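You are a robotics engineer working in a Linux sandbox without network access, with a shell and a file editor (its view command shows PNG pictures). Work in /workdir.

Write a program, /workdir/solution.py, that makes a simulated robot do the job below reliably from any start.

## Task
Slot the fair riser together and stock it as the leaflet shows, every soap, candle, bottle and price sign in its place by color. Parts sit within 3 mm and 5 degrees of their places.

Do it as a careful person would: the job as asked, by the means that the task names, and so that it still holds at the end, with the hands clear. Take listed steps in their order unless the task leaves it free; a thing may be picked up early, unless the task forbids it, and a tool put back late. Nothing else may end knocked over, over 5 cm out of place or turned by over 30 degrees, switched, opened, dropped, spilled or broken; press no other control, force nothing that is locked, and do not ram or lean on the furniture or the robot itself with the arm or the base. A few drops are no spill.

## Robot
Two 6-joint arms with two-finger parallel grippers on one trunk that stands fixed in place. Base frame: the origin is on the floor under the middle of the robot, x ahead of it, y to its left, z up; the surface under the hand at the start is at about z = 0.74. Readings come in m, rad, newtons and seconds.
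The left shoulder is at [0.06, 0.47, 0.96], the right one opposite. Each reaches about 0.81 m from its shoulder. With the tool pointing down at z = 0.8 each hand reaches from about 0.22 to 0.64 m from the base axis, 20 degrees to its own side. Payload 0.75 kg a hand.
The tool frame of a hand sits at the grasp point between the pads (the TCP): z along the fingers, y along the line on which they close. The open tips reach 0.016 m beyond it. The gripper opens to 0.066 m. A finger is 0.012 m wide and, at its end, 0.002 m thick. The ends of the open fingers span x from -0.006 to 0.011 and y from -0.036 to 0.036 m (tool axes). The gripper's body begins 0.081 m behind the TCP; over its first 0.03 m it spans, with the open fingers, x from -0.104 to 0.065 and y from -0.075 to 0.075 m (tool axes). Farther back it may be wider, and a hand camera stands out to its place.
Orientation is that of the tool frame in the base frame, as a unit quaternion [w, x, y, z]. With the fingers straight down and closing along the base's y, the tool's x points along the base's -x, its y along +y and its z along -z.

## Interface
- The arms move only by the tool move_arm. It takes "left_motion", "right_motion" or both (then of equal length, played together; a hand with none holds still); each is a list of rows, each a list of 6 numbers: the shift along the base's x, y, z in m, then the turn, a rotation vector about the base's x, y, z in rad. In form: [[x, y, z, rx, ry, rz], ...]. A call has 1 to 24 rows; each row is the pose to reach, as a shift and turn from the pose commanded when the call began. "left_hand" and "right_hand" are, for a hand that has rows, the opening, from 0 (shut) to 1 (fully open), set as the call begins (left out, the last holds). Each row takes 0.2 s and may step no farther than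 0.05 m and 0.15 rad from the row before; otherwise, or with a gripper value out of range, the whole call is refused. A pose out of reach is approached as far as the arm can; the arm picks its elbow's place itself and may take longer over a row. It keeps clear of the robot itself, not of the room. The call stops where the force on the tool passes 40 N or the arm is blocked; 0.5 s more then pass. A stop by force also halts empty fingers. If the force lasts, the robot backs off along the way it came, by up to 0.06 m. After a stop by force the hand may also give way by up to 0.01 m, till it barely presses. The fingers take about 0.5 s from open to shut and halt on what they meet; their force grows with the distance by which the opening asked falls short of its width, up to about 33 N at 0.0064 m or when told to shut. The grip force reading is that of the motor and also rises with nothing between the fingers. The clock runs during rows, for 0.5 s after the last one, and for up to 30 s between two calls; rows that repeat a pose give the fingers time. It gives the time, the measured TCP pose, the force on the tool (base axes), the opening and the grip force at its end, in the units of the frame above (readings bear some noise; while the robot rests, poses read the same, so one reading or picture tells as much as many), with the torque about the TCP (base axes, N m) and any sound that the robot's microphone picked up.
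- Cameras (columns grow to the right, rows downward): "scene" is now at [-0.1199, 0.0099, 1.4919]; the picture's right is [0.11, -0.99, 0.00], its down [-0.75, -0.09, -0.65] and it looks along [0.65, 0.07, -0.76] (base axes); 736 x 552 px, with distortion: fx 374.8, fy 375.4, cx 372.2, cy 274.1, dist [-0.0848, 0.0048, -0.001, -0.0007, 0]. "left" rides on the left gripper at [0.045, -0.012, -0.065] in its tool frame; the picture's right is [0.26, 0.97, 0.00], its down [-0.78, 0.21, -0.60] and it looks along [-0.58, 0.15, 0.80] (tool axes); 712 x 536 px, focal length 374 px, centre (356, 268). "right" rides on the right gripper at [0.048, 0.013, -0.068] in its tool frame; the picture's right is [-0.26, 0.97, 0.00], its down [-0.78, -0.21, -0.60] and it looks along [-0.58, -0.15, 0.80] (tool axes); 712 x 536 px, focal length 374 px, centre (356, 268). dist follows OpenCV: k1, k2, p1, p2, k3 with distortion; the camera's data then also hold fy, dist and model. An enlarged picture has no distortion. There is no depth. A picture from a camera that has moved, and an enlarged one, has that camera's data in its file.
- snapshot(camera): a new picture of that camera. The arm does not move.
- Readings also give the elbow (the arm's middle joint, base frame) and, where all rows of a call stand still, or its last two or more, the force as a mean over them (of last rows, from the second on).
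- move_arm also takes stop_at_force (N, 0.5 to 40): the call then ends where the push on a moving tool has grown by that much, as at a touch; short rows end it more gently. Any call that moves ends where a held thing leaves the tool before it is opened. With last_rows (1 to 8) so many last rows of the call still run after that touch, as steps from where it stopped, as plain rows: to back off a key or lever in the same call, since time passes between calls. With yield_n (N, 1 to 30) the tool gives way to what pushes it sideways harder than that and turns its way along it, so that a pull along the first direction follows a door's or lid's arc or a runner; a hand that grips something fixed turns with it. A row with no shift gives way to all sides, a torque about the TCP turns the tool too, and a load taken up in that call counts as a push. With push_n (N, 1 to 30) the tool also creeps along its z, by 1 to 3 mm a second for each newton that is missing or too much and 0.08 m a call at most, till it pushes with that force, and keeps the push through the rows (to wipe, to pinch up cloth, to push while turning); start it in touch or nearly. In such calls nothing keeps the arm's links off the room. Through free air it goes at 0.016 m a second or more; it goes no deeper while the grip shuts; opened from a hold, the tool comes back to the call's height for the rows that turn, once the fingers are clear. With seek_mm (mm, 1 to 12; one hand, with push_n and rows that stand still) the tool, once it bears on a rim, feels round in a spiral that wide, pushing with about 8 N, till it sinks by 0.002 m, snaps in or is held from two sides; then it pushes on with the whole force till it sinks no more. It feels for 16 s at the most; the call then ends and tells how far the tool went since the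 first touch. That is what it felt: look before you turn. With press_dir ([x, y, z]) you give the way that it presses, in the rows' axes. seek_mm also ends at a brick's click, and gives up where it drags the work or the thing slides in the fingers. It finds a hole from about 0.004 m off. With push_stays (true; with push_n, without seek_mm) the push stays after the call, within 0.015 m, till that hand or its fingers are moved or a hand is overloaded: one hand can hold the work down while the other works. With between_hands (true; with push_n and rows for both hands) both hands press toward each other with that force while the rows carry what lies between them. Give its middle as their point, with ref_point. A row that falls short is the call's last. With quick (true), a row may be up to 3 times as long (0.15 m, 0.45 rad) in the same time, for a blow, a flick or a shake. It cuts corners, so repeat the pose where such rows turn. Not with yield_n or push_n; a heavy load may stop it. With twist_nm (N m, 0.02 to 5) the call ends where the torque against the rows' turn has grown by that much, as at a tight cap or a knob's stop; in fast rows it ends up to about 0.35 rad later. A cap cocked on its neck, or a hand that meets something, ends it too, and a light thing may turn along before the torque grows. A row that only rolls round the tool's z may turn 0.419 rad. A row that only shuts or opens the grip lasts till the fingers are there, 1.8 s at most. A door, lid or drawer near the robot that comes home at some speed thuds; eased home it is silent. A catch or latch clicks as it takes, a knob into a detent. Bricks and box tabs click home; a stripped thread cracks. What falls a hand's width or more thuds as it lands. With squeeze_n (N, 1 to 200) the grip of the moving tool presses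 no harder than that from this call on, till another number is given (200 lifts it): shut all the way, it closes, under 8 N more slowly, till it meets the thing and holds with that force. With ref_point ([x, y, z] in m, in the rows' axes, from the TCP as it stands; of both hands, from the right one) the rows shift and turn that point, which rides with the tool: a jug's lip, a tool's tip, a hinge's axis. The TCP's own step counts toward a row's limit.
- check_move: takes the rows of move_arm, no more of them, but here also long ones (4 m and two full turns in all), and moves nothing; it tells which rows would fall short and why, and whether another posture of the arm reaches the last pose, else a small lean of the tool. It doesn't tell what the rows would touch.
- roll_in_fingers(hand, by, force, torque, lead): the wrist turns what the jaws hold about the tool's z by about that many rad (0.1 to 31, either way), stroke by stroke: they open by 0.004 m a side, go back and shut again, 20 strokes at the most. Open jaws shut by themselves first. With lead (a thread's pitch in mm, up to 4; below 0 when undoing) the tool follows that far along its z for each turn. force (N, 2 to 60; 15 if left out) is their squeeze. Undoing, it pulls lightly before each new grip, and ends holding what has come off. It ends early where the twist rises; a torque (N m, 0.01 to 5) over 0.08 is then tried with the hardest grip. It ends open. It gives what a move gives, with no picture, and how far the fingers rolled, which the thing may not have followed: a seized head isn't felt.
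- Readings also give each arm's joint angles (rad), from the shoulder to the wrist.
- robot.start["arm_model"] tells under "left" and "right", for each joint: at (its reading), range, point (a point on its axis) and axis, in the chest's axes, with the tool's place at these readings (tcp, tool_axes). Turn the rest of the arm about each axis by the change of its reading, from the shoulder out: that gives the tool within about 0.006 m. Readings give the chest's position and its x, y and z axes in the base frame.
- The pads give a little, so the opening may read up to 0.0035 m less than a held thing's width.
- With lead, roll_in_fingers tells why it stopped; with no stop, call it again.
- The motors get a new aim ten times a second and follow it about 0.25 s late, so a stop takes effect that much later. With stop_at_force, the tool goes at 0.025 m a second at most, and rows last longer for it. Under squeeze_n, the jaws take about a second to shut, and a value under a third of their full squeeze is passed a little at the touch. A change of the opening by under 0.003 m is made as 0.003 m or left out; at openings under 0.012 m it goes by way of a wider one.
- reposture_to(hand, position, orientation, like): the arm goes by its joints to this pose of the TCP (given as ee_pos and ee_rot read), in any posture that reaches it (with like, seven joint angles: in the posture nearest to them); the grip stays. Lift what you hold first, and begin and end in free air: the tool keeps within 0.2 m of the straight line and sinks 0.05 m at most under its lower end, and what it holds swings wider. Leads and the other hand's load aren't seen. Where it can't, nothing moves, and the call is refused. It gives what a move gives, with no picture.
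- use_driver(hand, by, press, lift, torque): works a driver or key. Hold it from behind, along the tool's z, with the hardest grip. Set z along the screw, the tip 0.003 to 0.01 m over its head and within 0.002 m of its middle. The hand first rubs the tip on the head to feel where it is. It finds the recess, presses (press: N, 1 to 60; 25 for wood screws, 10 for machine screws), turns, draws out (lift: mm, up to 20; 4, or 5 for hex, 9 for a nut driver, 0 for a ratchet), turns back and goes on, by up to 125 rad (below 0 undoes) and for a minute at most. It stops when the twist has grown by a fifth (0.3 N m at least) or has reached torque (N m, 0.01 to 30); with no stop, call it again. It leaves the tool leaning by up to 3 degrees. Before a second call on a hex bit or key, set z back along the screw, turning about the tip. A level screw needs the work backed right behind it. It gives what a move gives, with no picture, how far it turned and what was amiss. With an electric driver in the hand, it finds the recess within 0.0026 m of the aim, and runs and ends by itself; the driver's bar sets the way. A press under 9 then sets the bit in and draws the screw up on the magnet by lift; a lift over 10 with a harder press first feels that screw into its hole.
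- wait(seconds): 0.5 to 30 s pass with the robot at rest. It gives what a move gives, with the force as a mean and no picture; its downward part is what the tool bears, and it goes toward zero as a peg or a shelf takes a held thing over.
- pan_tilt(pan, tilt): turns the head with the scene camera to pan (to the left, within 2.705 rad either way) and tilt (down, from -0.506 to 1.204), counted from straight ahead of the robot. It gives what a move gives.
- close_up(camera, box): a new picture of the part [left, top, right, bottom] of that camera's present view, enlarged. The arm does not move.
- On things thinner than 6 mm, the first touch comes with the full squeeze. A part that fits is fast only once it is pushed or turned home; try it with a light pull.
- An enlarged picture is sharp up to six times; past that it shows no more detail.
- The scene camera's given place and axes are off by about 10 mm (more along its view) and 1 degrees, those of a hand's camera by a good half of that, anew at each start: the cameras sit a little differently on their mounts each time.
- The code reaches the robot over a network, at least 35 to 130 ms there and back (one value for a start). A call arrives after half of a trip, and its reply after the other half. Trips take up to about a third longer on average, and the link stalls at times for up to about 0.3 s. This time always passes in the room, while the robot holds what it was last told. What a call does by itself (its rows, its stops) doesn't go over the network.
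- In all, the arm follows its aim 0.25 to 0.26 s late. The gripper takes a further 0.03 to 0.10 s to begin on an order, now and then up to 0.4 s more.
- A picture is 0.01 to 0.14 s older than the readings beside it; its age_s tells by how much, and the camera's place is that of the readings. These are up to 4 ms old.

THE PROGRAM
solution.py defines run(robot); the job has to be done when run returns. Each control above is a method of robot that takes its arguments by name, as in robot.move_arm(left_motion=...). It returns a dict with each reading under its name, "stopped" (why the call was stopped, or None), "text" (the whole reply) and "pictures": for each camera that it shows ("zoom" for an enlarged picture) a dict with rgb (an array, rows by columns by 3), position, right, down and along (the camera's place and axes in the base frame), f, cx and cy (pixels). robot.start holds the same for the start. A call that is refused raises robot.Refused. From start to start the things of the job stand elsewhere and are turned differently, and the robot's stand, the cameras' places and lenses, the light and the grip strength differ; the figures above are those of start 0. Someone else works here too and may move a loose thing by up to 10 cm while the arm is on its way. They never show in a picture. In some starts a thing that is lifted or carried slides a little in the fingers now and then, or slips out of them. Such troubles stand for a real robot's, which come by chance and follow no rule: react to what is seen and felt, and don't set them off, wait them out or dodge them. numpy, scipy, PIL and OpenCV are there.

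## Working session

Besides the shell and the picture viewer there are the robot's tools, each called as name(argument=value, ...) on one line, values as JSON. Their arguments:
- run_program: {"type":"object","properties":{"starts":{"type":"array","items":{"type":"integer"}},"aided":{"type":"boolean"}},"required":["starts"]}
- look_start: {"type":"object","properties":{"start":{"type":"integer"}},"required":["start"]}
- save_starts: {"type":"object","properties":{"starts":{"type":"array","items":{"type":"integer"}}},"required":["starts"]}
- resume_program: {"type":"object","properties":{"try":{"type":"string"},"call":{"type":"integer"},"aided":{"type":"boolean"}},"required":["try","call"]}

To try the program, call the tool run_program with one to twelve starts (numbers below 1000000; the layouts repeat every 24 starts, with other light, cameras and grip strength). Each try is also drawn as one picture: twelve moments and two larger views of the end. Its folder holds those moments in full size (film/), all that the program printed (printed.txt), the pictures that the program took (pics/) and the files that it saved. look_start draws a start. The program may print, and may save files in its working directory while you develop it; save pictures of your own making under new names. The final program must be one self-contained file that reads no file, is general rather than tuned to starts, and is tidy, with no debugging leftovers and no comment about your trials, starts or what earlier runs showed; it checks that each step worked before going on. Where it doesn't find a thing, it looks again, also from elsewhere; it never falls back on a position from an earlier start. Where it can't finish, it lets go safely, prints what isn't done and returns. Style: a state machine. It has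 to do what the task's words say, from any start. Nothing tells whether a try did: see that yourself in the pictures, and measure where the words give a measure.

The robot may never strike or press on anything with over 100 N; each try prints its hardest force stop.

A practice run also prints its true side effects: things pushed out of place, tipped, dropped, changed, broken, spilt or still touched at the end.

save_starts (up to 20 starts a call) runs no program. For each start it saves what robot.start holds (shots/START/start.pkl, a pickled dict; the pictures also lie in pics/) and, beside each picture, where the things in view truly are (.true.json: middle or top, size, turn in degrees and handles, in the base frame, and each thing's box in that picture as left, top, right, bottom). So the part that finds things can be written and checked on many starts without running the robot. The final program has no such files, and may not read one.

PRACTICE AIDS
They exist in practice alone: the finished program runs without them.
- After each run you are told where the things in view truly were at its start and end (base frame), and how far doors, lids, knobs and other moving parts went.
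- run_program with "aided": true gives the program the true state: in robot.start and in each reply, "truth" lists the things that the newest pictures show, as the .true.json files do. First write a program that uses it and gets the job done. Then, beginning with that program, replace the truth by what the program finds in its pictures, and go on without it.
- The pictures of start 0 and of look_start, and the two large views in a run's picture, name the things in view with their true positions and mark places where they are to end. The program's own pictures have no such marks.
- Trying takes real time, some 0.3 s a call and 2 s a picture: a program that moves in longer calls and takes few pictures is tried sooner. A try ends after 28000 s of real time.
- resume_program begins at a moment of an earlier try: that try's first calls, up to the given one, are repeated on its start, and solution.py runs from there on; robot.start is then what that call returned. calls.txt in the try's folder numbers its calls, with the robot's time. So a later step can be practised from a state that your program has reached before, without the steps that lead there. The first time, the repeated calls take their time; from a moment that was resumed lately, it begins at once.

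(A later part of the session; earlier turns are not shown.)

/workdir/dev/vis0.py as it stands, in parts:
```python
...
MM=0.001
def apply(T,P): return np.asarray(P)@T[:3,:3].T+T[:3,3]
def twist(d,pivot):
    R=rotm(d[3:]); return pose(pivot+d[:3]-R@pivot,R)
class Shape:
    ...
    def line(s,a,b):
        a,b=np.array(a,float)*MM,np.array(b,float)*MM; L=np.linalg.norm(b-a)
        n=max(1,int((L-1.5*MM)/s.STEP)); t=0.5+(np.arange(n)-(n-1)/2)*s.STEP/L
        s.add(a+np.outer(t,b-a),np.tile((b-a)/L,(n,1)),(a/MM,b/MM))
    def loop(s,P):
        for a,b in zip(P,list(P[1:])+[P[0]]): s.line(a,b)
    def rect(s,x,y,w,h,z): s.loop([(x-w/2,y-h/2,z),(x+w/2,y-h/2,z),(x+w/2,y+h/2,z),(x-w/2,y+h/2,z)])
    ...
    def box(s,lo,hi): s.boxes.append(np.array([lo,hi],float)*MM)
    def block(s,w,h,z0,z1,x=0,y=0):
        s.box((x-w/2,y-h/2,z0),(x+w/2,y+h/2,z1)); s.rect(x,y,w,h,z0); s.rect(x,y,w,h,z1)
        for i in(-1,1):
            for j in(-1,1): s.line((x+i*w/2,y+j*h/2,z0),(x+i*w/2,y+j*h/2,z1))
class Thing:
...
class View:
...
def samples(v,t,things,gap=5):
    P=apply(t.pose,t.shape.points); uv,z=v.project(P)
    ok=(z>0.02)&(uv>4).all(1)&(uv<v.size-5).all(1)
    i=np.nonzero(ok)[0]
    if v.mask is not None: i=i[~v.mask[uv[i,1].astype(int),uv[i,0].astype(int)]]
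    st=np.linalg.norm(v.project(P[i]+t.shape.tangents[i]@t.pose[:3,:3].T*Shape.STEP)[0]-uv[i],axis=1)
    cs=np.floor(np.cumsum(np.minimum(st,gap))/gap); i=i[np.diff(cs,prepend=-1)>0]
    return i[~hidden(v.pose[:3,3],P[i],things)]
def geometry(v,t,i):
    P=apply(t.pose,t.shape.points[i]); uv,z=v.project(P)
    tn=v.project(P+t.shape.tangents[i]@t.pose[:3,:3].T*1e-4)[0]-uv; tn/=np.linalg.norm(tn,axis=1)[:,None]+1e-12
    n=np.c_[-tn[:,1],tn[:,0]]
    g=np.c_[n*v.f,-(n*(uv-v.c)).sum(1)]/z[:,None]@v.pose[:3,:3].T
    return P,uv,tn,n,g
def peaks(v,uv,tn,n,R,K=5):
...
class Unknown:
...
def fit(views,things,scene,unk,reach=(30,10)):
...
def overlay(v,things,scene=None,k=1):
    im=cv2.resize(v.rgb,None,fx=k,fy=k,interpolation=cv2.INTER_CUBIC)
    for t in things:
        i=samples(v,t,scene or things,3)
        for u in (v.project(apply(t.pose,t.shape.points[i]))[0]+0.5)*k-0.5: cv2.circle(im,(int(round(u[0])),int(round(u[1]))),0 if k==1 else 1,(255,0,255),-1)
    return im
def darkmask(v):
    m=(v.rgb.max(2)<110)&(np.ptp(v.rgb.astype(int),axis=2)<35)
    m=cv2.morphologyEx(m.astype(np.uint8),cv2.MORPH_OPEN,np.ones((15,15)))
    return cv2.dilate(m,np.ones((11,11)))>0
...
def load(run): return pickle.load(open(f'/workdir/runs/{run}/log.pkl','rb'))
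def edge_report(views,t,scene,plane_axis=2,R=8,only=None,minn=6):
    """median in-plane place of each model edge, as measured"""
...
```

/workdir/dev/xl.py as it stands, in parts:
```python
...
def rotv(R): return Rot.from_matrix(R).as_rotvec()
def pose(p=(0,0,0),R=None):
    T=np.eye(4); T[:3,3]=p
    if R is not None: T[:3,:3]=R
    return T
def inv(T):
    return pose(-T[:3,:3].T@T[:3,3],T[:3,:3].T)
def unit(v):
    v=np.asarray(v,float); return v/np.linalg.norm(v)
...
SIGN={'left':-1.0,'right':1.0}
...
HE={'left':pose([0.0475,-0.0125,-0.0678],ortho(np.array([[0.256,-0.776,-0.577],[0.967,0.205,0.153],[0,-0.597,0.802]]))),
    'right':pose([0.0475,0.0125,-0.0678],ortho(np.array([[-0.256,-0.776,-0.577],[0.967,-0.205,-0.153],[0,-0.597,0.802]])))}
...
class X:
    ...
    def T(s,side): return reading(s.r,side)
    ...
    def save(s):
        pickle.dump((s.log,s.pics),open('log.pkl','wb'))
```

View /workdir/v/a.png

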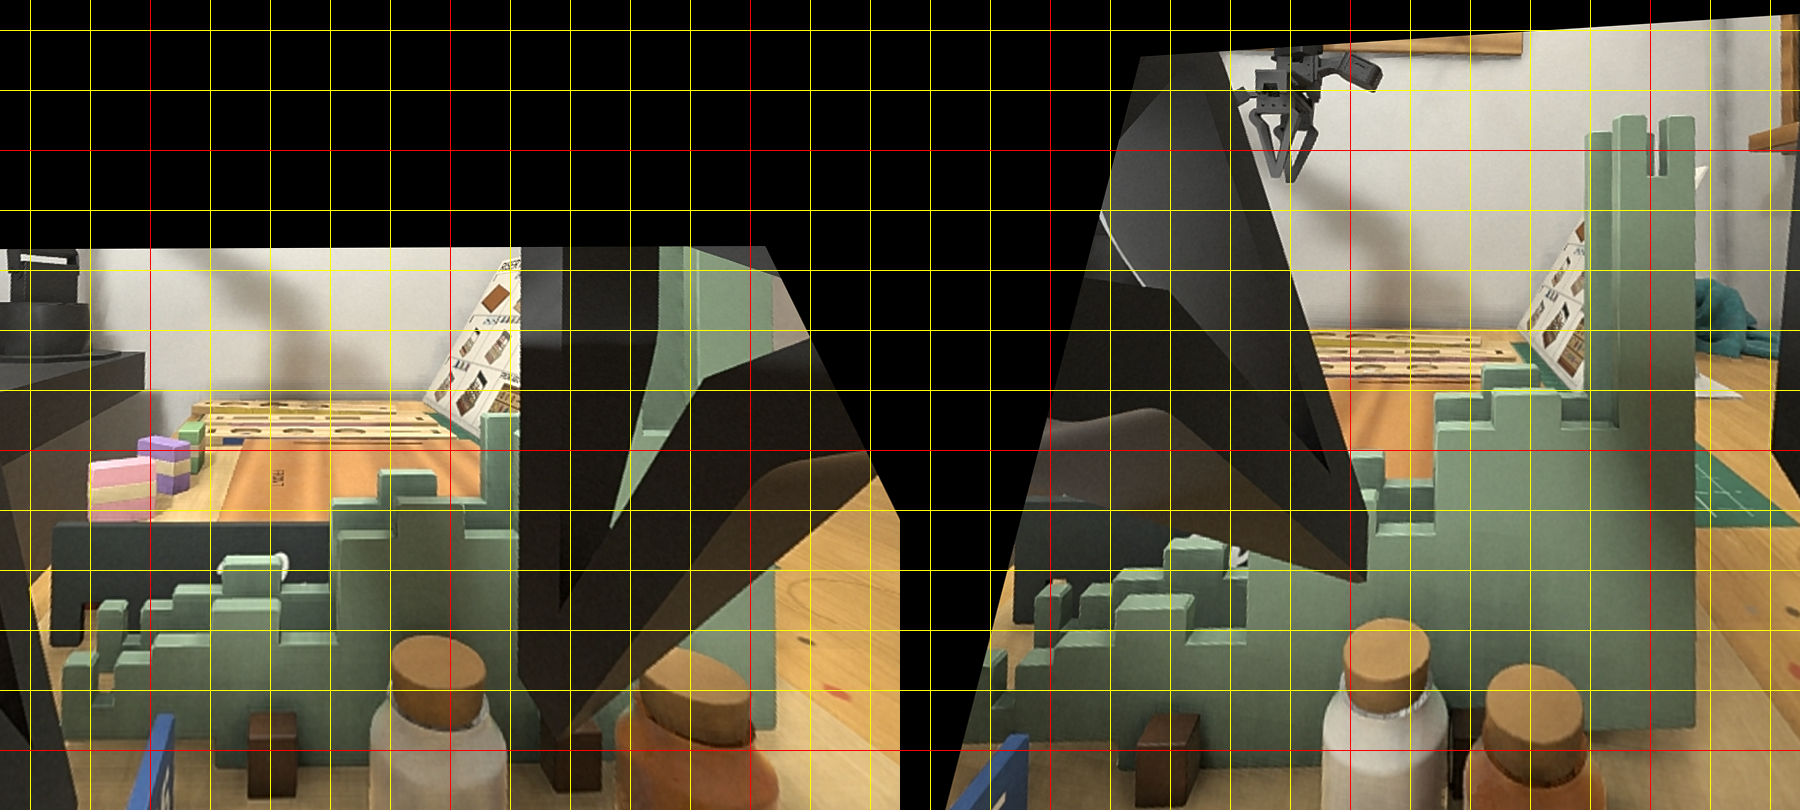

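```bash
cd /workdir/dev; cat > g2.py <<'E'
from vis0 import *
def plate(outline,th,boxes):
    s=Shape()
    for y in(-th/2,th/2): s.loop([(x,y,z) for x,z in outline])
    for x,z in outline: s.line((x,-th/2,z),(x,th/2,z))
    for x0,x1,z0,z1 in boxes: s.box((x0,-th/2,z0),(x1,th/2,z1))
    return s
def profile(th,top,bottom):
    "top, bottom: lists x0,z,x1,z,...,xn"
    tp=[(top[i+k*2],top[i+1]) for i in range(0,len(top)-1,2) for k in(0,1)]
    bt=[(bottom[i+k*2],bottom[i+1]) for i in range(0,len(bottom)-1,2) for k in(0,1)]
    xs=sorted(set(top[::2]+bottom[::2])); lv=lambda L,x:L[1::2][np.searchsorted(L[::2],x)-1]
    bx=[(a-.2*(a>xs[0]),b+.2*(b<xs[-1]),lv(bottom,(a+b)/2),lv(top,(a+b)/2)) for a,b in zip(xs,xs[1:])]
    return plate(tp+bt[::-1],th,bx)
side=profile(8,[-125,37,-113,22,-106,37,-93.5,43,-72.5,55,-48.5,43,-28.5,80,-8,92,16,80,34.5,117,54.5,129,78.5,117,99,225,108.5,204,115.5,225,125],[-125,11,-72,0,68,11,125])
rail=profile(6,[-155,26,155],[-155,0,-140.6,11,-131.4,0,131.4,11,140.6,0,155])
head=profile(6,[-155,56,155],[-155,0,-140.6,18,-131.4,0,131.4,18,140.6,0,155])
base=Shape(); base.block(255,310,0,14)
for y in(-136,136): base.rect(-3,y,141.2,9.2,14)
th=[Thing('s1',side,pose([.468,-.201,.749])),Thing('s2',side,pose([.468,-.164,.749])),Thing('rail',rail,pose([.465,-.094,.749])),Thing('head',head,pose([.465,-.128,.749])),Thing('base',base,pose([.5,.096,.749]))]
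occ=Shape()
for x,y in[(.455,-.258),(.505,-.262),(.631,-.28)]: occ.box((x*1000-20,y*1000-20,749),(x*1000+20,y*1000+20,812))
sc=th+[Thing('o',occ,np.eye(4))]
_,pics=load('007_start0')
V=[];U=[]
for n in ['s0','s1','s2','s3','r0','r1']:
    v=View(pics[n]); v.mask=darkmask(v) if n[0]=='s' else None
    u=Unknown([v],v.pose[:3,3],[.012]*3+[.04]*3)
    r=fit([v],th,sc,[u],(50,25,10)); V.append(v); U.append(u); print(n,r['score'],u.d[:3]*1000,np.degrees(u.d[3:]))
    z=View(pics[n[0]+'z'+n[1]],v.pose.copy()); z.mask=darkmask(z) if n[0]=='s' else None; V.append(z); u.members.append(z)
Z=[View(pics['z%d'%i]) for i in range(4)]
u=Unknown(Z,[.5,0,.76],[.015]*3+[.02]*3); r=fit(Z[3:],th,sc,[u],(50,25,10)); r=fit(Z,th,sc,[u],(10,)); print(r['score'],u.d[:3]*1000,np.degrees(u.d[3:]))
V+=Z;U.append(u)
U+=[Unknown([t],t.pose[:3,3],[.001,.001,1e-6,.01,1e-6,.005]) for t in th[1:]]
for _ in range(2): r=fit(V,th,sc,U,()); print(r['score'],r['rms'])
print([t.pose[:3,3] for t in th])
edge_report(V[:8],th[0],sc,1,only=lambda a,b:a[1]<0 and b[1]<0)
for t in th[2:4]: print(t.name); edge_report(V[:12],t,sc,1,only=lambda a,b:a[1]==b[1],minn=4)
ims=[cv2.resize(overlay(v,th,sc),(712,534)) for v in [V[1],V[3],V[5],V[7],V[9],Z[1]]]
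Image.fromarray(np.vstack([np.hstack(ims[:3]),np.hstack(ims[3:])])).save('../v/a.png')
E
python3 g2.py
```

```text
s0 0.5886004202286375 [ 8.8572 -9.72   13.039 ] [ 0.2659  0.1052 -0.1023]
s1 0.3556809611522594 [ -1.1118   3.0473 -20.0629] [-0.2663  0.6009  0.9357]
s2 0.6713269725716892 [ 2.9268 -6.3527  9.9114] [ 0.6889 -0.419  -1.103 ]
s3 0.6238469985639499 [-0.3098 -5.8698  7.7968] [ 1.6584 -0.9061 -1.0067]
r0 0.5451807841902078 [-3.601  19.3798  3.947 ] [-0.6185 -1.3107 -0.9804]
r1 0.4817847818073444 [-3.6309 17.6601  3.3238] [-0.8056 -1.085  -1.3856]
0.5478627410884847 [ -0.9536  13.7089 -21.6285] [0.0974 0.5499 0.7374]
0.5603184037620283 0.48822583428278005
0.5709859869793789 0.4697612593670977
[array([ 0.468, -0.201,  0.749]), array([ 0.4682, -0.1645,  0.749 ]), array([ 0.4674, -0.0946,  0.749 ]), array([ 0.4674, -0.1285,  0.749 ]), array([0.5029, 0.0958, 0.749 ])]
   [-93.5  -4.   43. ] [-72.5  -4.   43. ] z 43.00 -> 42.98 (0.01) n=16
   [-72.5  -4.   55. ] [-48.5  -4.   55. ] z 55.00 -> 55.07 (0.07) n=38
   [-48.5  -4.   43. ] [-28.5  -4.   43. ] z 43.00 -> 42.97 (0.05) n=14
   [-28.5  -4.   43. ] [-28.5  -4.   80. ] x -28.50 -> -28.75 (0.74) n=13
   [-28.5  -4.   80. ] [-8. -4. 80.] z 80.00 -> 82.16 (0.04) n=12
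   [-8. -4. 92.] [16. -4. 92.] z 92.00 -> 94.14 (0.10) n=15
   [16. -4. 92.] [16. -4. 80.] x 16.00 -> 15.90 (0.36) n=11
   [16. -4. 80.] [34.5 -4.  80. ] z 80.00 -> 80.54 (0.11) n=27
   [34.5 -4.  80. ] [ 34.5  -4.  117. ] x 34.50 -> 34.59 (0.63) n=41
   [ 34.5  -4.  117. ] [ 54.5  -4.  117. ] z 117.00 -> 116.81 (1.14) n=38
   [ 54.5  -4.  117. ] [ 54.5  -4.  129. ] x 54.50 -> 54.49 (0.40) n=14
   [ 54.5  -4.  129. ] [ 78.5  -4.  129. ] z 129.00 -> 128.93 (1.04) n=42
   [ 78.5  -4.  129. ] [ 78.5  -4.  117. ] x 78.50 -> 78.52 (0.42) n=16
   [ 78.5  -4.  117. ] [ 99.  -4. 117.] z 117.00 -> 116.98 (0.39) n=29
   [ 99.  -4. 117.] [ 99.  -4. 225.] x 99.00 -> 99.14 (0.28) n=199
   [ 99.  -4. 225.] [108.5  -4.  225. ] z 225.00 -> 227.18 (0.65) n=8
   [108.5  -4.  225. ] [108.5  -4.  204. ] x 108.50 -> 108.14 (0.36) n=40
   [108.5  -4.  204. ] [115.5  -4.  204. ] z 204.00 -> 205.61 (0.39) n=9
   [115.5  -4.  204. ] [115.5  -4.  225. ] x 115.50 -> 115.51 (0.08) n=41
   [115.5  -4.  225. ] [125.  -4. 225.] z 225.00 -> 227.26 (0.95) n=8
   [125.  -4. 225.] [125.  -4.  11.] x 125.00 -> 125.59 (0.56) n=253
   [125.  -4.  11.] [68. -4. 11.] z 11.00 -> 9.56 (2.45) n=15
   [68. -4.  0.] [-72.  -4.   0.] z 0.00 -> 1.93 (1.66) n=7
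   [-72.  -4.  11.] [-125.   -4.   11.] z 11.00 -> 10.97 (0.13) n=8
   [-125.   -4.   11.] [-125.   -4.   37.] x -125.00 -> -124.17 (0.97) n=9
rail
   [-155.   -3.   26.] [155.  -3.  26.] z 26.00 -> 26.02 (0.16) n=474
   [140.6  -3.    0. ] [140.6  -3.   11. ] x 140.60 -> 141.41 (0.12) n=12
   [-155.    3.   26.] [155.   3.  26.] z 26.00 -> 25.92 (0.10) n=483
   [155.   3.  26.] [155.   3.   0.] x 155.00 -> 155.20 (0.27) n=38
   [155.   3.   0.] [140.6   3.    0. ] z 0.00 -> 0.15 (0.05) n=20
   [140.6   3.    0. ] [140.6   3.   11. ] x 140.60 -> 139.79 (2.98) n=14
   [140.6   3.   11. ] [131.4   3.   11. ] z 11.00 -> 12.87 (1.41) n=12
   [131.4   3.   11. ] [131.4   3.    0. ] x 131.40 -> 131.35 (1.41) n=15
   [131.4   3.    0. ] [-131.4    3.     0. ] z 0.00 -> 0.18 (0.17) n=427
   [-131.4    3.     0. ] [-131.4    3.    11. ] x -131.40 -> -131.39 (0.15) n=10
   [-131.4    3.    11. ] [-140.6    3.    11. ] z 11.00 -> 12.86 (0.03) n=9
   [-140.6    3.    11. ] [-140.6    3.     0. ] x -140.60 -> -140.51 (0.29) n=11
   [-140.6    3.     0. ] [-155.    3.    0.] z 0.00 -> 0.18 (0.11) n=16
   [-155.    3.    0.] [-155.    3.   26.] x -155.00 -> -155.06 (0.14) n=31
head
   [-155.   -3.   56.] [155.  -3.  56.] z 56.00 -> 55.71 (1.54) n=268
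   [140.6  -3.    0. ] [140.6  -3.   18. ] x 140.60 -> 141.36 (0.07) n=6
   [-140.6   -3.    18. ] [-140.6   -3.     0. ] x -140.60 -> -142.53 (1.06) n=10
   [-155.   -3.    0.] [-155.   -3.   56.] x -155.00 -> -157.88 (0.53) n=6
   [-155.    3.   56.] [155.   3.  56.] z 56.00 -> 55.99 (0.96) n=276
   [155.   3.  56.] [155.   3.   0.] x 155.00 -> 155.01 (2.23) n=65
   [140.6   3.    0. ] [140.6   3.   18. ] x 140.60 -> 138.82 (0.60) n=4
   [140.6   3.   18. ] [131.4   3.   18. ] z 18.00 -> 19.49 (1.95) n=10
   [131.4   3.   18. ] [131.4   3.    0. ] x 131.40 -> 131.31 (0.63) n=4
   [-131.4    3.     0. ] [-131.4    3.    18. ] x -131.40 -> -131.41 (1.03) n=4
   [-131.4    3.    18. ] [-140.6    3.    18. ] z 18.00 -> 20.26 (0.11) n=13
   [-140.6    3.    18. ] [-140.6    3.     0. ] x -140.60 -> -138.96 (1.37) n=18
   [-155.    3.    0.] [-155.    3.   56.] x -155.00 -> -154.99 (0.19) n=50
```

View /workdir/v/a.png

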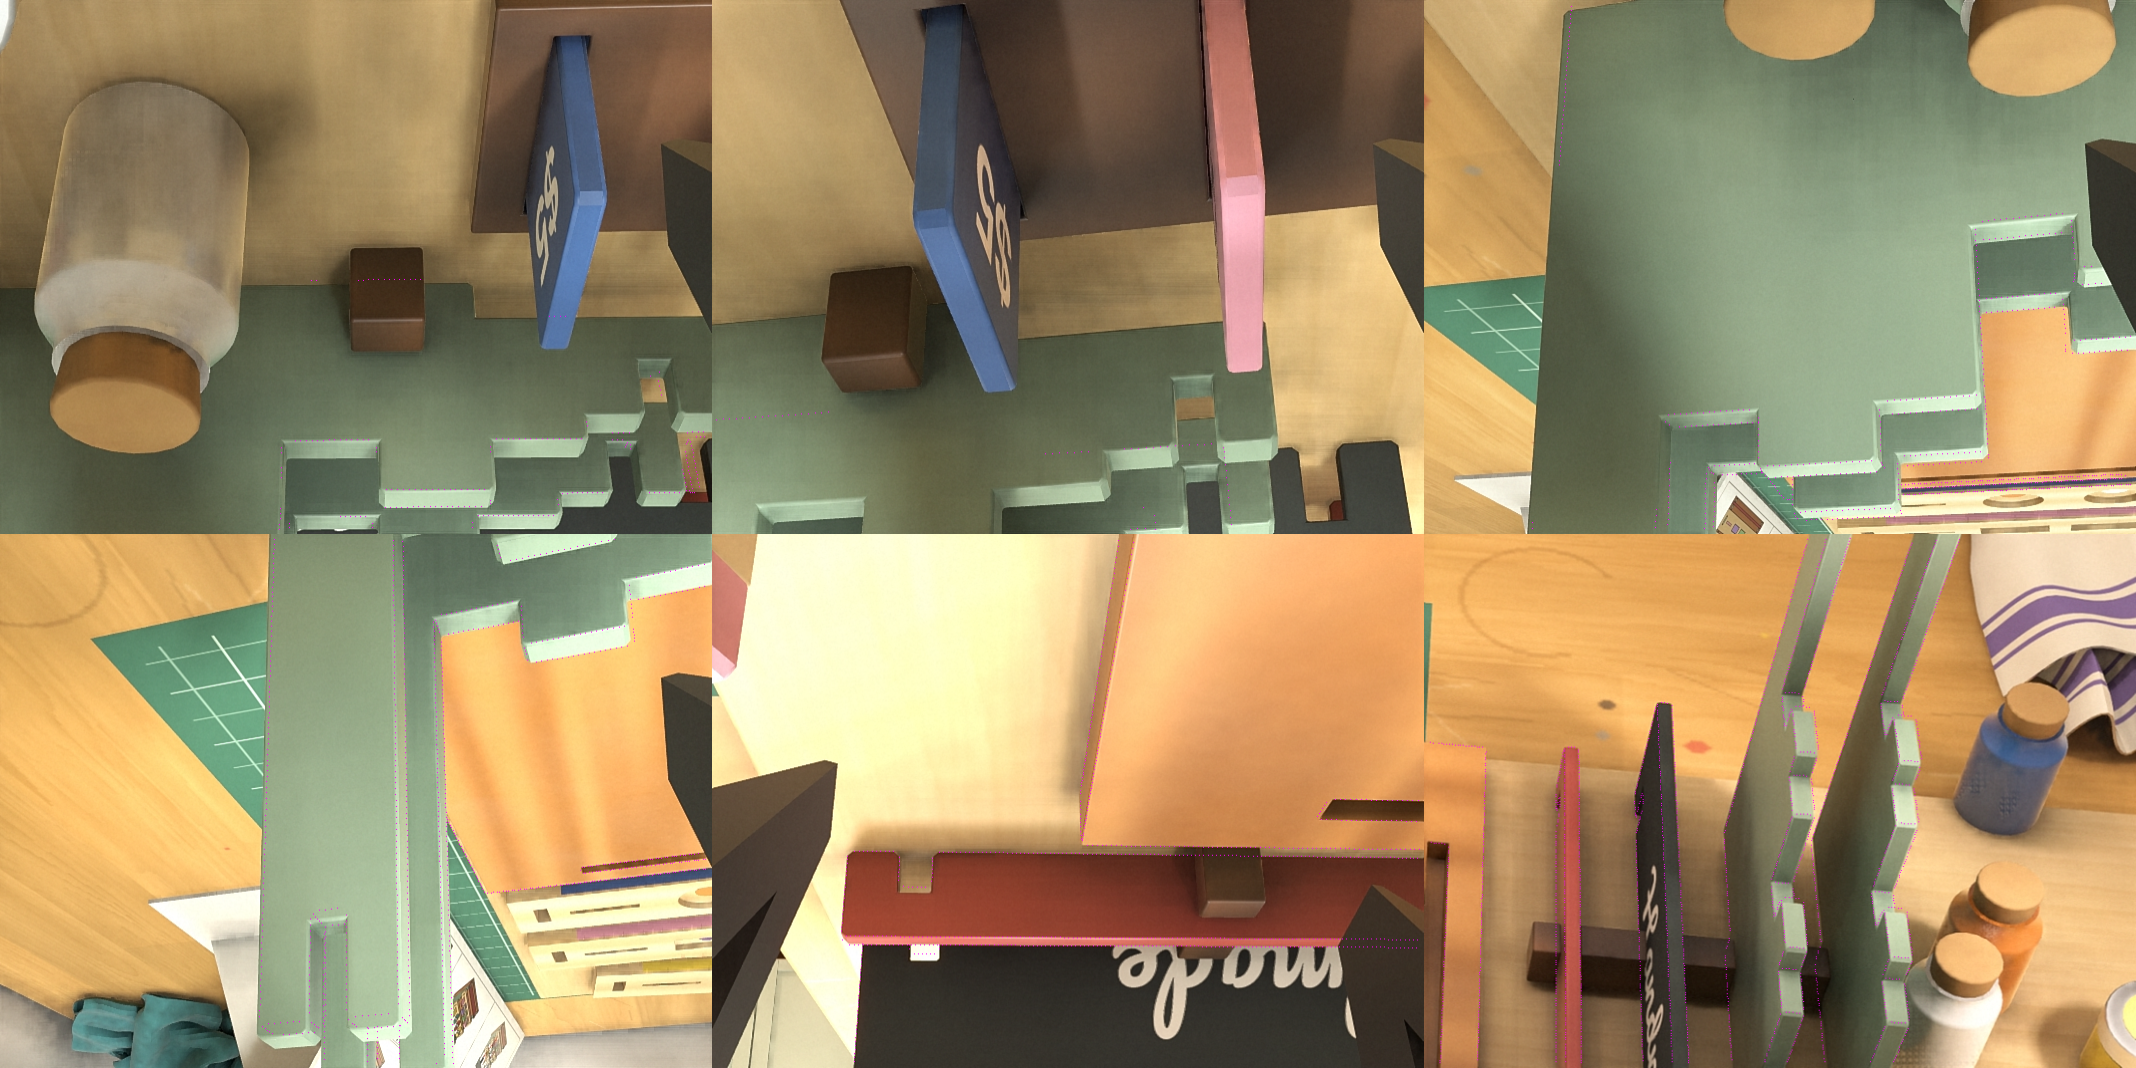

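```bash
cd /workdir/dev; cat > g3.py <<'E'
from vis0 import *
ims=[]
for s in [0,1,2,3,4,5,6,7]:
    st=pickle.load(open(f'../shots/{s}/start.pkl','rb'))
    ims.append((255*(st['pictures']['left']['rgb']/255.)**0.6).astype(np.uint8)[130:536,100:640])
Image.fromarray(np.vstack([np.hstack(ims[:4]),np.hstack(ims[4:])])).save('../v/a.png')
_,pics=load('006_start0')
ims=[cv2.resize((255*(pics[n]['rgb']/255.)**0.5).astype(np.uint8),None,fx=1.4,fy=1.4,interpolation=cv2.INTER_CUBIC) for n in ['f100','f50','f25','fz']]
Image.fromarray(np.vstack([np.hstack(ims[:2]),np.hstack([ims[2][:740],ims[3][:740]])])).save('../v/b.png')
E
python3 g3.py
```

```text
(no output)
```

View /workdir/v/a.png

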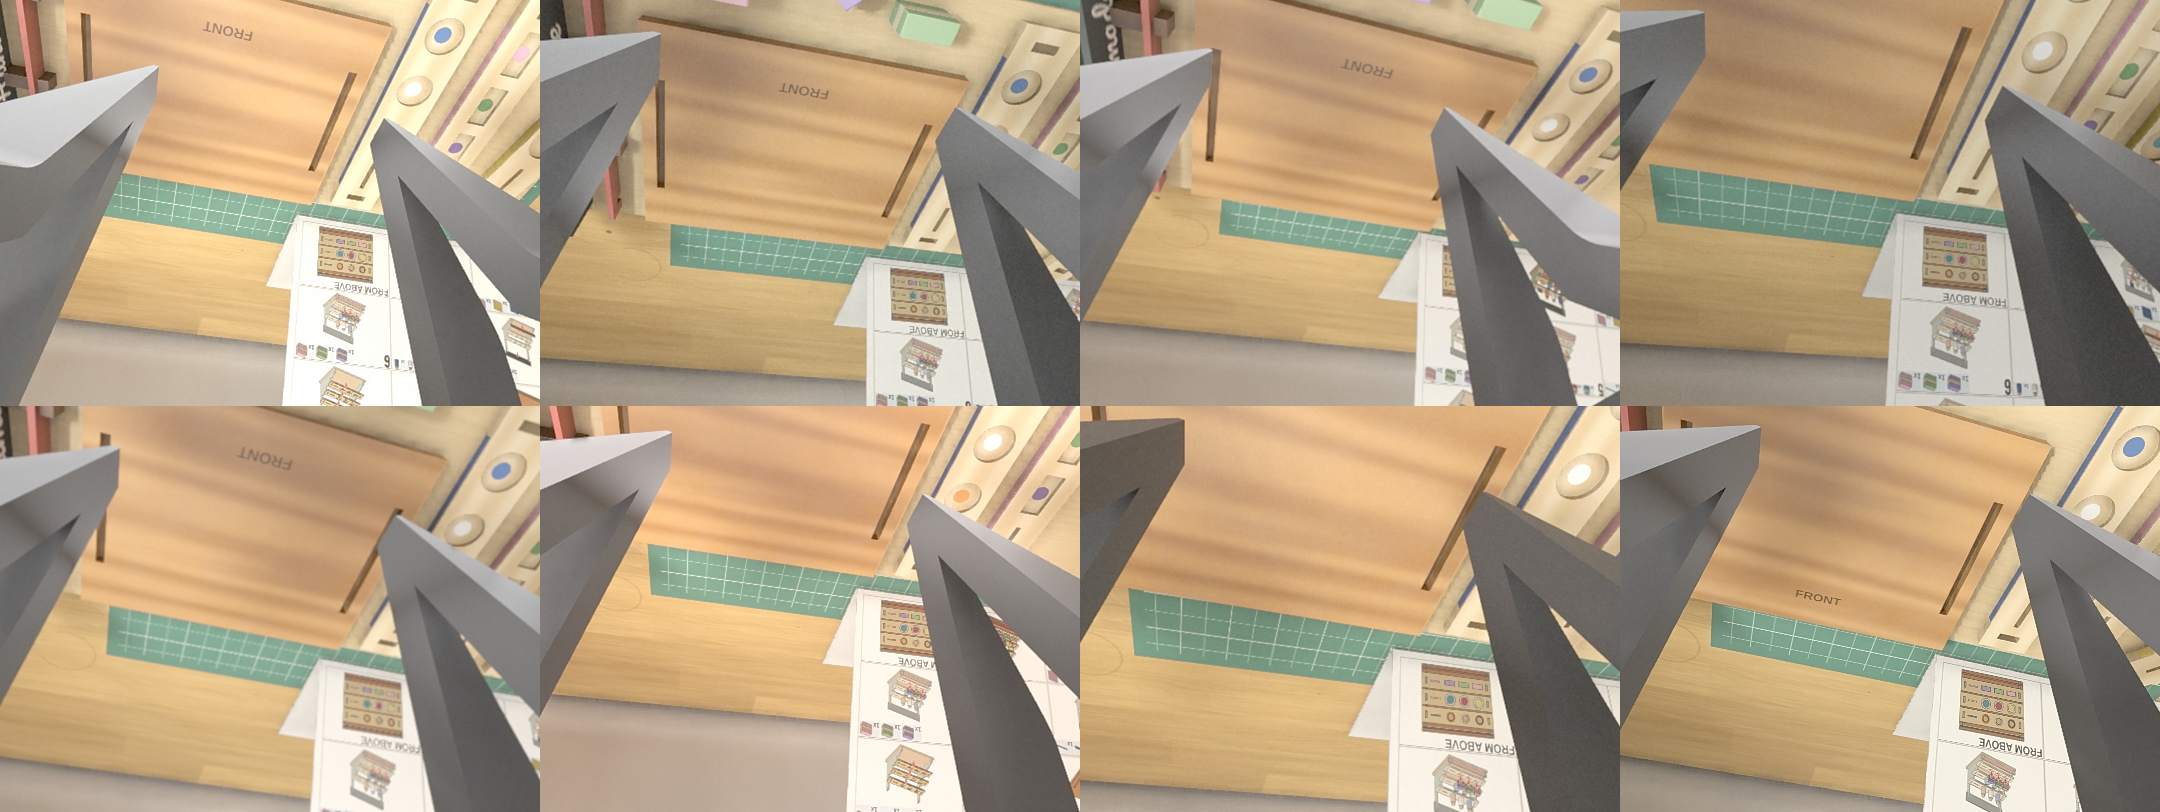

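View /workdir/v/b.png

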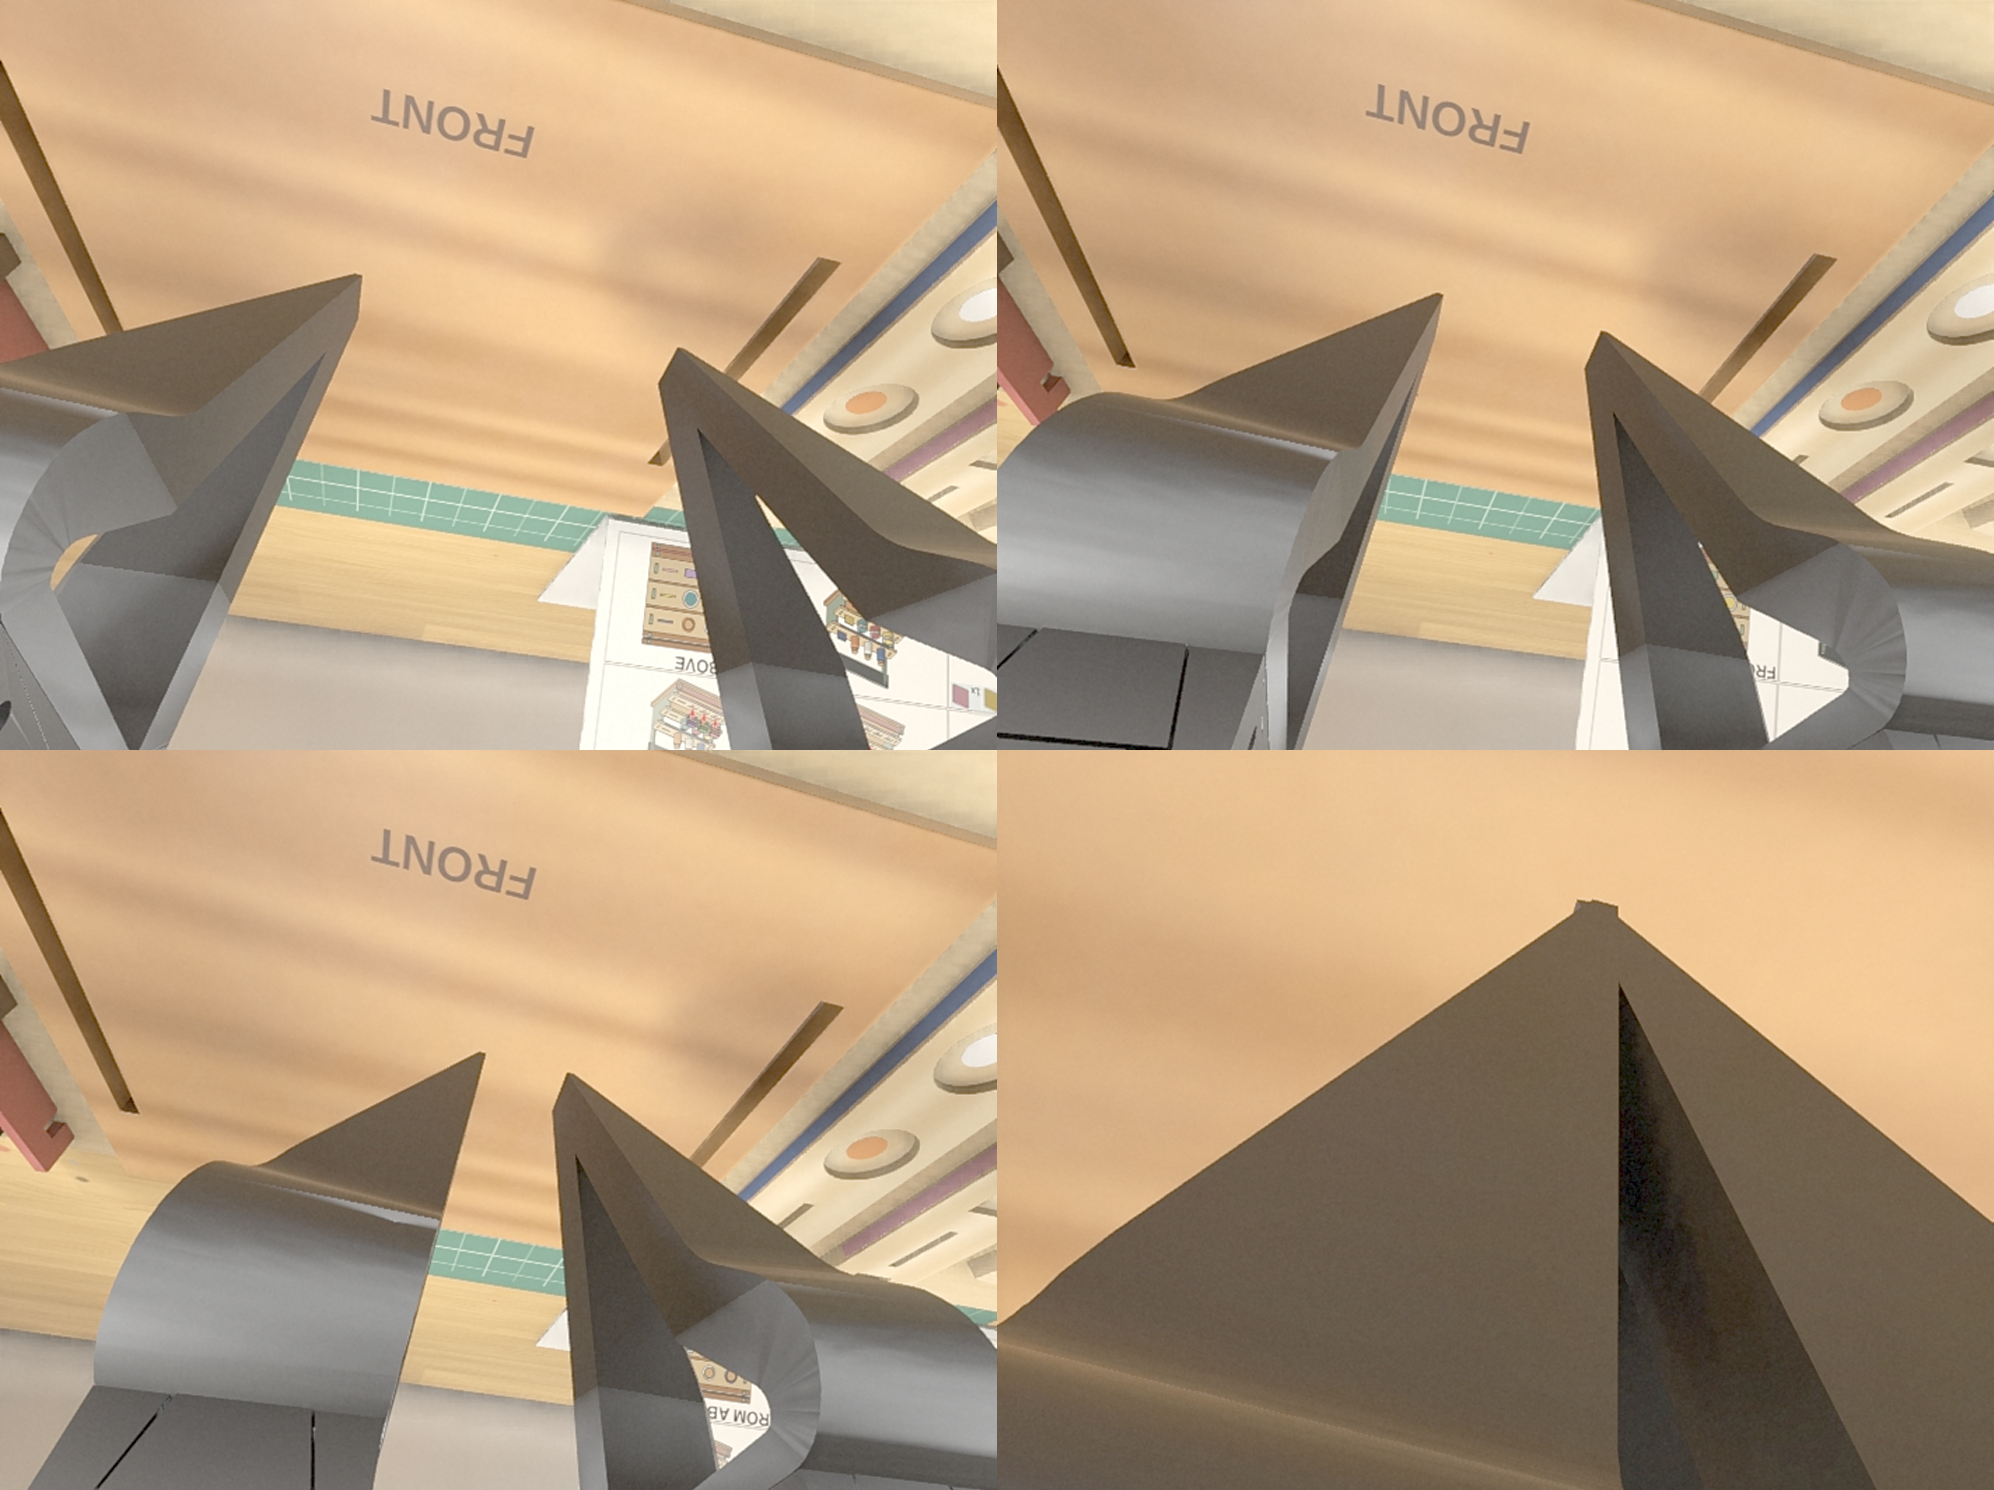

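```bash
cd /workdir/dev; cat > g3.py <<'E'
from vis0 import *
from scipy.optimize import least_squares
# finger params (mm), y measured from the opening plane outward
def verts(p):
    A=np.array([p[0],p[1],16]); B=np.array([p[2],p[3],p[4]]); C=np.array([p[5],p[6],p[7]])
    D=np.array([p[8],p[9],-15]); E=np.array([p[10],p[11],-25]); F=np.array([p[12],p[13],-15])
    return dict(A=A,B=B,C=C,D=D,E=E,F=F)
def world(v,sg,w): return np.array([v[0],sg*(v[1]+w/2),v[2]])*MM
def proj(H,P):
    C=apply(inv(H),P); return C[...,:2]/C[...,2:]*374.4+[355.5,267.5]
pts=[(66,-1,'C',356,274),(66,-1,'A',361,277),(66,-1,'B',357,318),(66,1,'A',680,348),(66,1,'C',684,349),(66,1,'B',659,384),
(33,-1,'C',441,293),(33,-1,'A',445,295),(33,1,'A',605,331),(33,1,'B',588,368),(17,-1,'C',481,302),(17,-1,'A',485,304),(17,1,'A',568,323),(17,1,'B',553,360)]
lns=[(66,-1,'CD',30,355),(66,-1,'BE',165,750),(66,1,'CD',997,532),(66,1,'BE',738,750),(66,-1,'AF',190,415),(66,1,'AF',885,538),(33,-1,'CD',200,393),(33,1,'CD',890,530),(33,1,'BE',628,750),(33,-1,'AF',363,447),(33,1,'AF',760,515),(17,1,'BE',580,735),(17,1,'CD',840,520),(17,-1,'CD',280,405)]
p0=np.array([6,0,-6,0,16,6,2,16,18,15,-18,0,18,0.])
def res(x):
    V=verts(x[:14]); H=twist(x[14:],HE['left'][:3,3])@HE['left']; r=[]
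    for w,sg,k,u,v in pts: r+=list(proj(H,world(V[k],sg,w))-np.array([u,v])/1.4)
    for w,sg,k,u,v in lns:
        a,b=[proj(H,world(V[c],sg,w)) for c in k]; d=unit(b-a); e=np.array([u,v])/1.4-a; r.append(d[0]*e[1]-d[1]*e[0])
    return np.r_[r,x[14:17]/0.02,x[17:]/0.01,(x[0]+x[2])/0.3,(x[4]-16)/0.3,(x[:14]-p0)/30]
s=least_squares(res,np.r_[p0,np.zeros(6)],x_scale=np.r_[np.ones(14),np.ones(6)*.001])
print(s.x[:14],s.x[14:17]*1000,np.degrees(s.x[17:]),np.abs(s.fun).max())
np.save('/tmp/fp.npy',s.x)
p=s.x[:14]
def fingers(p,w):
    V=verts(p); S=Shape()
    for sg in(-1,1):
        for k in('CD','BE','AB','AF'): S.line(*[world(V[c],sg,w)/MM for c in k])
    return S
items=[]
for st in range(24):
    S=pickle.load(open(f'../shots/{st}/start.pkl','rb'))
    for h in SIGN:
        v=View(S['pictures'][h],HE[h].copy()); t=Thing('f',fingers(p,66),np.eye(4))
        u=Unknown([v],v.pose[:3,3],[.005]*3+[.012]*3); r=fit([v],[t],[],[u],(90,40,15))
        print(st,h,'%.2f %.2f'%(r['score'],r['rms']),u.d[:3]*1000,np.degrees(u.d[3:]).round(2)); items.append((v,t))
ims=[cv2.resize(overlay(v,[t]),None,fx=.5,fy=.5,interpolation=cv2.INTER_AREA) for v,t in items[:12]]
E
python3 g3.py
```

```text
[  4.8202   0.1057  -4.8203  -0.0603  16.0283   5.1271   0.9741  15.8852  11.8981  13.7547 -17.9369   3.3752  11.0803   3.0987] [ 7.2568 -4.7177 -7.8434] [ 0.6793 -0.0162  0.993 ] 4.047310399962626
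0 left 0.94 0.20 [ 7.7039 -5.9536 -8.8342] [ 0.39 -0.23  0.27]
0 right 0.95 0.19 [ 1.4092  1.866  -7.2639] [-0.2  -0.86 -0.04]
1 left 0.84 0.35 [-7.6024 -0.537  10.1401] [ 0.71 -0.36 -0.12]
1 right 0.84 0.26 [-3.1784  1.2438  1.0968] [-0.48 -0.26  0.24]
2 left 0.90 0.23 [ 4.5269  1.3028 -9.202 ] [ 0.73  0.13 -0.41]
2 right 0.83 0.36 [-8.242   0.2651  4.8476] [-0.17 -0.14 -0.29]
3 left 0.83 0.34 [-9.4018  6.1171  7.4224] [-0.33 -0.18  0.  ]
3 right 0.76 0.30 [ 4.3441 -0.4799 -3.2764] [-0.06 -0.13  0.12]
4 left 0.88 0.27 [-3.6461 -0.3558  5.8531] [ 0.1  -0.34 -0.43]
4 right 0.82 0.33 [-6.8578 -0.5692  6.3486] [-0.51 -0.53  0.34]
5 left 0.92 0.23 [-2.4911  0.061  -4.5022] [ 0.05 -0.75 -0.03]
5 right 0.91 0.21 [-0.5559  1.3819  2.4439] [-0.41 -0.23  0.23]
6 left 0.78 0.34 [-9.6619  2.6191  8.0501] [-0.16 -0.71  0.42]
6 right 0.92 0.20 [  4.5356   1.4384 -11.9166] [ 0.02 -0.33  0.39]
7 left 0.87 0.33 [-7.6025 -2.5902  0.9043] [ 0.31 -0.27  0.18]
7 right 0.71 0.46 [-9.6377  4.7406 -0.4251] [-0.03 -0.56  0.04]
8 left 0.91 0.29 [-3.1702  7.1269  2.9208] [-0.31 -0.59 -0.34]
8 right 0.92 0.25 [-0.2999 -3.7974  0.9153] [ 0.52 -0.54  0.21]
9 left 0.92 0.21 [ 2.2927  3.7622 -7.0499] [-0.51 -0.68  0.06]
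9 right 0.88 0.27 [-0.7303 -0.177  -4.4594] [-0.67 -0.05  0.31]
10 left 0.90 0.27 [-5.9398  2.5133 -0.299 ] [-0.18 -0.65 -0.29]
10 right 0.90 0.19 [-0.19   -2.2041 -2.638 ] [ 0.18 -0.48  0.38]
11 left 0.89 0.19 [ 5.8109 -2.7965 -2.4763] [0.33 0.16 0.18]
11 right 0.86 0.33 [-7.1881  1.0615  3.1045] [-0.51 -0.03  0.25]
12 left 0.89 0.28 [-2.1483  1.9257  2.2562] [ 0.68 -0.68 -0.79]
12 right 0.88 0.22 [ 2.0193 -3.5509 -9.8839] [-0.23 -0.39  0.68]
13 left 0.90 0.26 [-4.8404 -1.0122 -4.4648] [ 0.13 -0.89  0.41]
13 right 0.87 0.22 [ 5.0351  0.8987 -4.8938] [-0.43 -0.56  0.15]
14 left 0.86 0.31 [-4.6364  1.516   6.5739] [ 0.18 -0.5   0.05]
14 right 0.91 0.25 [-1.2203 -1.3626 -2.2296] [-0.92 -0.43  0.28]
15 left 0.91 0.22 [ 1.3373  3.4881 -3.773 ] [ 0.26 -0.23 -0.07]
15 right 0.89 0.22 [ 0.1017  1.9235 -3.9619] [-0.57 -0.15  0.31]
16 left 0.87 0.31 [-3.9326  1.1615  1.6015] [-0.21 -0.16 -0.34]
16 right 0.89 0.31 [-5.9163  2.1138 10.9117] [-0.1  -0.73  0.15]
17 left 0.84 0.39 [-11.0383   0.973    6.919 ] [ 0.08 -1.15 -0.4 ]
17 right 0.84 0.33 [-10.9973   2.9627   7.5302] [ 0.03 -0.38  0.05]
18 left 0.88 0.29 [-5.6869  3.4847  1.4475] [-0.11 -0.59 -0.31]
18 right 0.91 0.26 [-0.1096 -0.5776 -0.3563] [-1.01 -0.39 -0.47]
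19 left 0.86 0.33 [-6.7794 -0.2169  5.6392] [-0.06 -0.58 -0.74]
19 right 0.93 0.20 [-2.3612 -3.3555  4.302 ] [-0.24 -0.38  0.2 ]
20 left 0.86 0.29 [-4.0763 -5.8291 -1.996 ] [ 0.41 -0.38 -0.06]
20 right 0.75 0.36 [-9.6443 -2.8616  1.6836] [-0.5  -0.53  0.44]
21 left 0.87 0.33 [-6.7146 -2.6239  1.2569] [ 0.29 -0.81 -0.11]
21 right 0.90 0.23 [-4.1202  5.387   6.2684] [-0.41 -0.61 -0.12]
22 left 0.92 0.23 [ 5.0516 -2.3045 -2.096 ] [ 0.26 -0.44 -0.21]
22 right 0.89 0.22 [-0.8474  4.2687  1.177 ] [-0.19 -0.19 -0.75]
23 left 0.87 0.34 [-5.226   4.6096  1.9244] [-0.13 -1.02  0.47]
23 right 0.90 0.30 [-6.5023 -4.0866  3.5998] [ 0.12 -0.69 -0.02]
```

```bash
cd /workdir/dev; cat > g4.py <<'E'
from vis0 import *
from scipy.optimize import least_squares
from scipy.sparse import lil_matrix
def verts(p):
    return dict(A=np.array([p[0],p[1],16]),B=np.array([p[2],p[3],p[4]]),C=np.array([p[5],p[6],p[7]]),D=np.array([p[8],p[9],-15]),E=np.array([p[10],p[11],-25]),F=np.array([p[12],p[13],-15]))
def world(v,sg,w): return np.array([v[0],sg*(v[1]+w/2),v[2]])
KS=[(sg,k) for sg in(-1,1) for k in('CD','BE','AB','AF')]
def segs(p,w):
    V=verts(p); return np.array([[world(V[c],sg,w) for c in k] for sg,k in KS])
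def fingers(p,w):
    S=Shape()
    for a,b in segs(p,w): S.line(a,b)
    return S
p=np.load('/tmp/fp.npy')[:14]; p[[0,2,5,8,10,12]]+=3
items=[];cams=[]
for st in range(24):
    S=pickle.load(open(f'../shots/{st}/start.pkl','rb'))
    for h in SIGN:
        v=View(S['pictures'][h],HE[h].copy()); u=Unknown([v],v.pose[:3,3],[.005]*3+[.012]*3); fit([v],[Thing('f',fingers(p,66),np.eye(4))],[],[u],(90,40,15))
        items.append((v,66,len(cams))); cams.append([h,v.pose])
_,pics=load('006_start0')
for n,w in [('f100',66),('f75',49.5),('f50',33),('f25',16.5),('tz0',66),('tz1',66)]: items.append((View(pics[n]),w,0))
for it in range(4):
    obs=[]
    for v,w,c in items:
        v.pose=cams[c][1]; t=Thing('f',fingers(p,w),np.eye(4)); i=samples(v,t,[],6); P,uv,tn,n,g=geometry(v,t,i); o,ww=peaks(v,uv,tn,n,5)
        k=(ww*np.exp(-0.5*(o/2.5)**2)).argmax(1); r=np.arange(len(k)); o=o[r,k]; ww=ww[r,k]; ok=ww>0.6
        obs.append((t.shape.eid[i][ok],((uv+n*o[:,None])[ok]-v.c)/v.f))
    def H(x,c): return twist(x[14+6*c:20+6*c]*[MM,MM,MM,.01,.01,.01],HE[cams[c][0]][:3,3])@HE[cams[c][0]]
    def res(x):
        r=[]
        for (v,w,c),(e,m) in zip(items,obs):
            C=apply(inv(H(x,c)),segs(x[:14],w)*MM); l=np.cross(C[:,0],C[:,1]); l/=np.linalg.norm(l[:,:2],axis=1)[:,None]
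            r.append(((l[e,:2]*m).sum(1)+l[e,2])*374/0.5)
        r.append((x[14:].reshape(-1,6)/[5,5,5,.6,.6,.6]).ravel()*0.5); r.append([(x[4]-16)/.3,(x[7]-16)/.2])
        return np.concatenate(r)
    x0=np.r_[p,np.concatenate([np.r_[(T[:3,3]-HE[h][:3,3])/MM,rotv(T[:3,:3]@HE[h][:3,:3].T)*100] for h,T in cams])]
    x=x0
    for _ in range(3):
        r=res(x); J=np.array([(res(x+1e-4*e)-r)/1e-4 for e in np.eye(len(x))]).T; w=1/(1+(r/1.5)**2); w[-(len(x)-12):]=1
        x=x-np.linalg.solve((J.T*w)@J,(J.T*w)@r)
    p=x[:14]
    for c in range(len(cams)): cams[c][1]=H(x,c)
    print(p.round(2),np.median(abs(r))*0.5)
D=x[14:].reshape(-1,2,6); print(D.mean(0),D.std(0)); print(D[0])
print(np.cov(D[:,0,:3].T)); print(verts(p))
E
time python3 g4.py
```

```text
[  8.01   0.44  -1.86   0.23  15.65   8.1    2.12  16.    14.48  15.12 -15.96   4.04  13.98   3.71] 0.10472356841625297
[  7.98   0.47  -1.9    0.25  15.64   8.05   2.24  16.    14.41  15.27 -16.12   4.13  13.91   3.81] 0.09404818266639992
[  7.97   0.47  -1.91   0.26  15.65   8.04   2.26  16.    14.4   15.28 -16.13   4.14  13.9    3.82] 0.09469118865660286
[  7.97   0.47  -1.92   0.26  15.65   8.04   2.27  16.    14.4   15.29 -16.14   4.14  13.9    3.82] 0.09455455671364532
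[[-0.3496  0.3918 -0.2198  0.0118 -0.0804 -0.1762]
 [ 0.3528  0.5663 -0.8862 -0.3067  0.0971  0.1939]] [[5.1577 3.3163 5.3795 0.6351 0.6256 0.6473]
 [4.7084 2.7223 5.5171 0.7699 0.4624 0.5883]]
[[10.9183 -5.9049 -9.8677  0.6297  0.269   0.8789]
 [ 4.5292  2.2118 -8.2193 -0.1332 -1.0179 -0.1027]]
[[ 27.7583  -4.8691 -22.4125]
 [ -4.8691  11.4759   5.1772]
 [-22.4125   5.1772  30.1968]]
{'A': array([ 7.9676,  0.474 , 16.    ]), 'B': array([-1.9204,  0.2642, 15.6519]), 'C': array([ 8.0381,  2.2719, 16.    ]), 'D': array([ 14.396 ,  15.2854, -15.    ]), 'E': array([-16.1432,   4.1437, -25.    ]), 'F': array([ 13.8954,   3.8244, -15.    ])}
real	0m15.300s
user	0m18.088s
sys	0m0.316s
```

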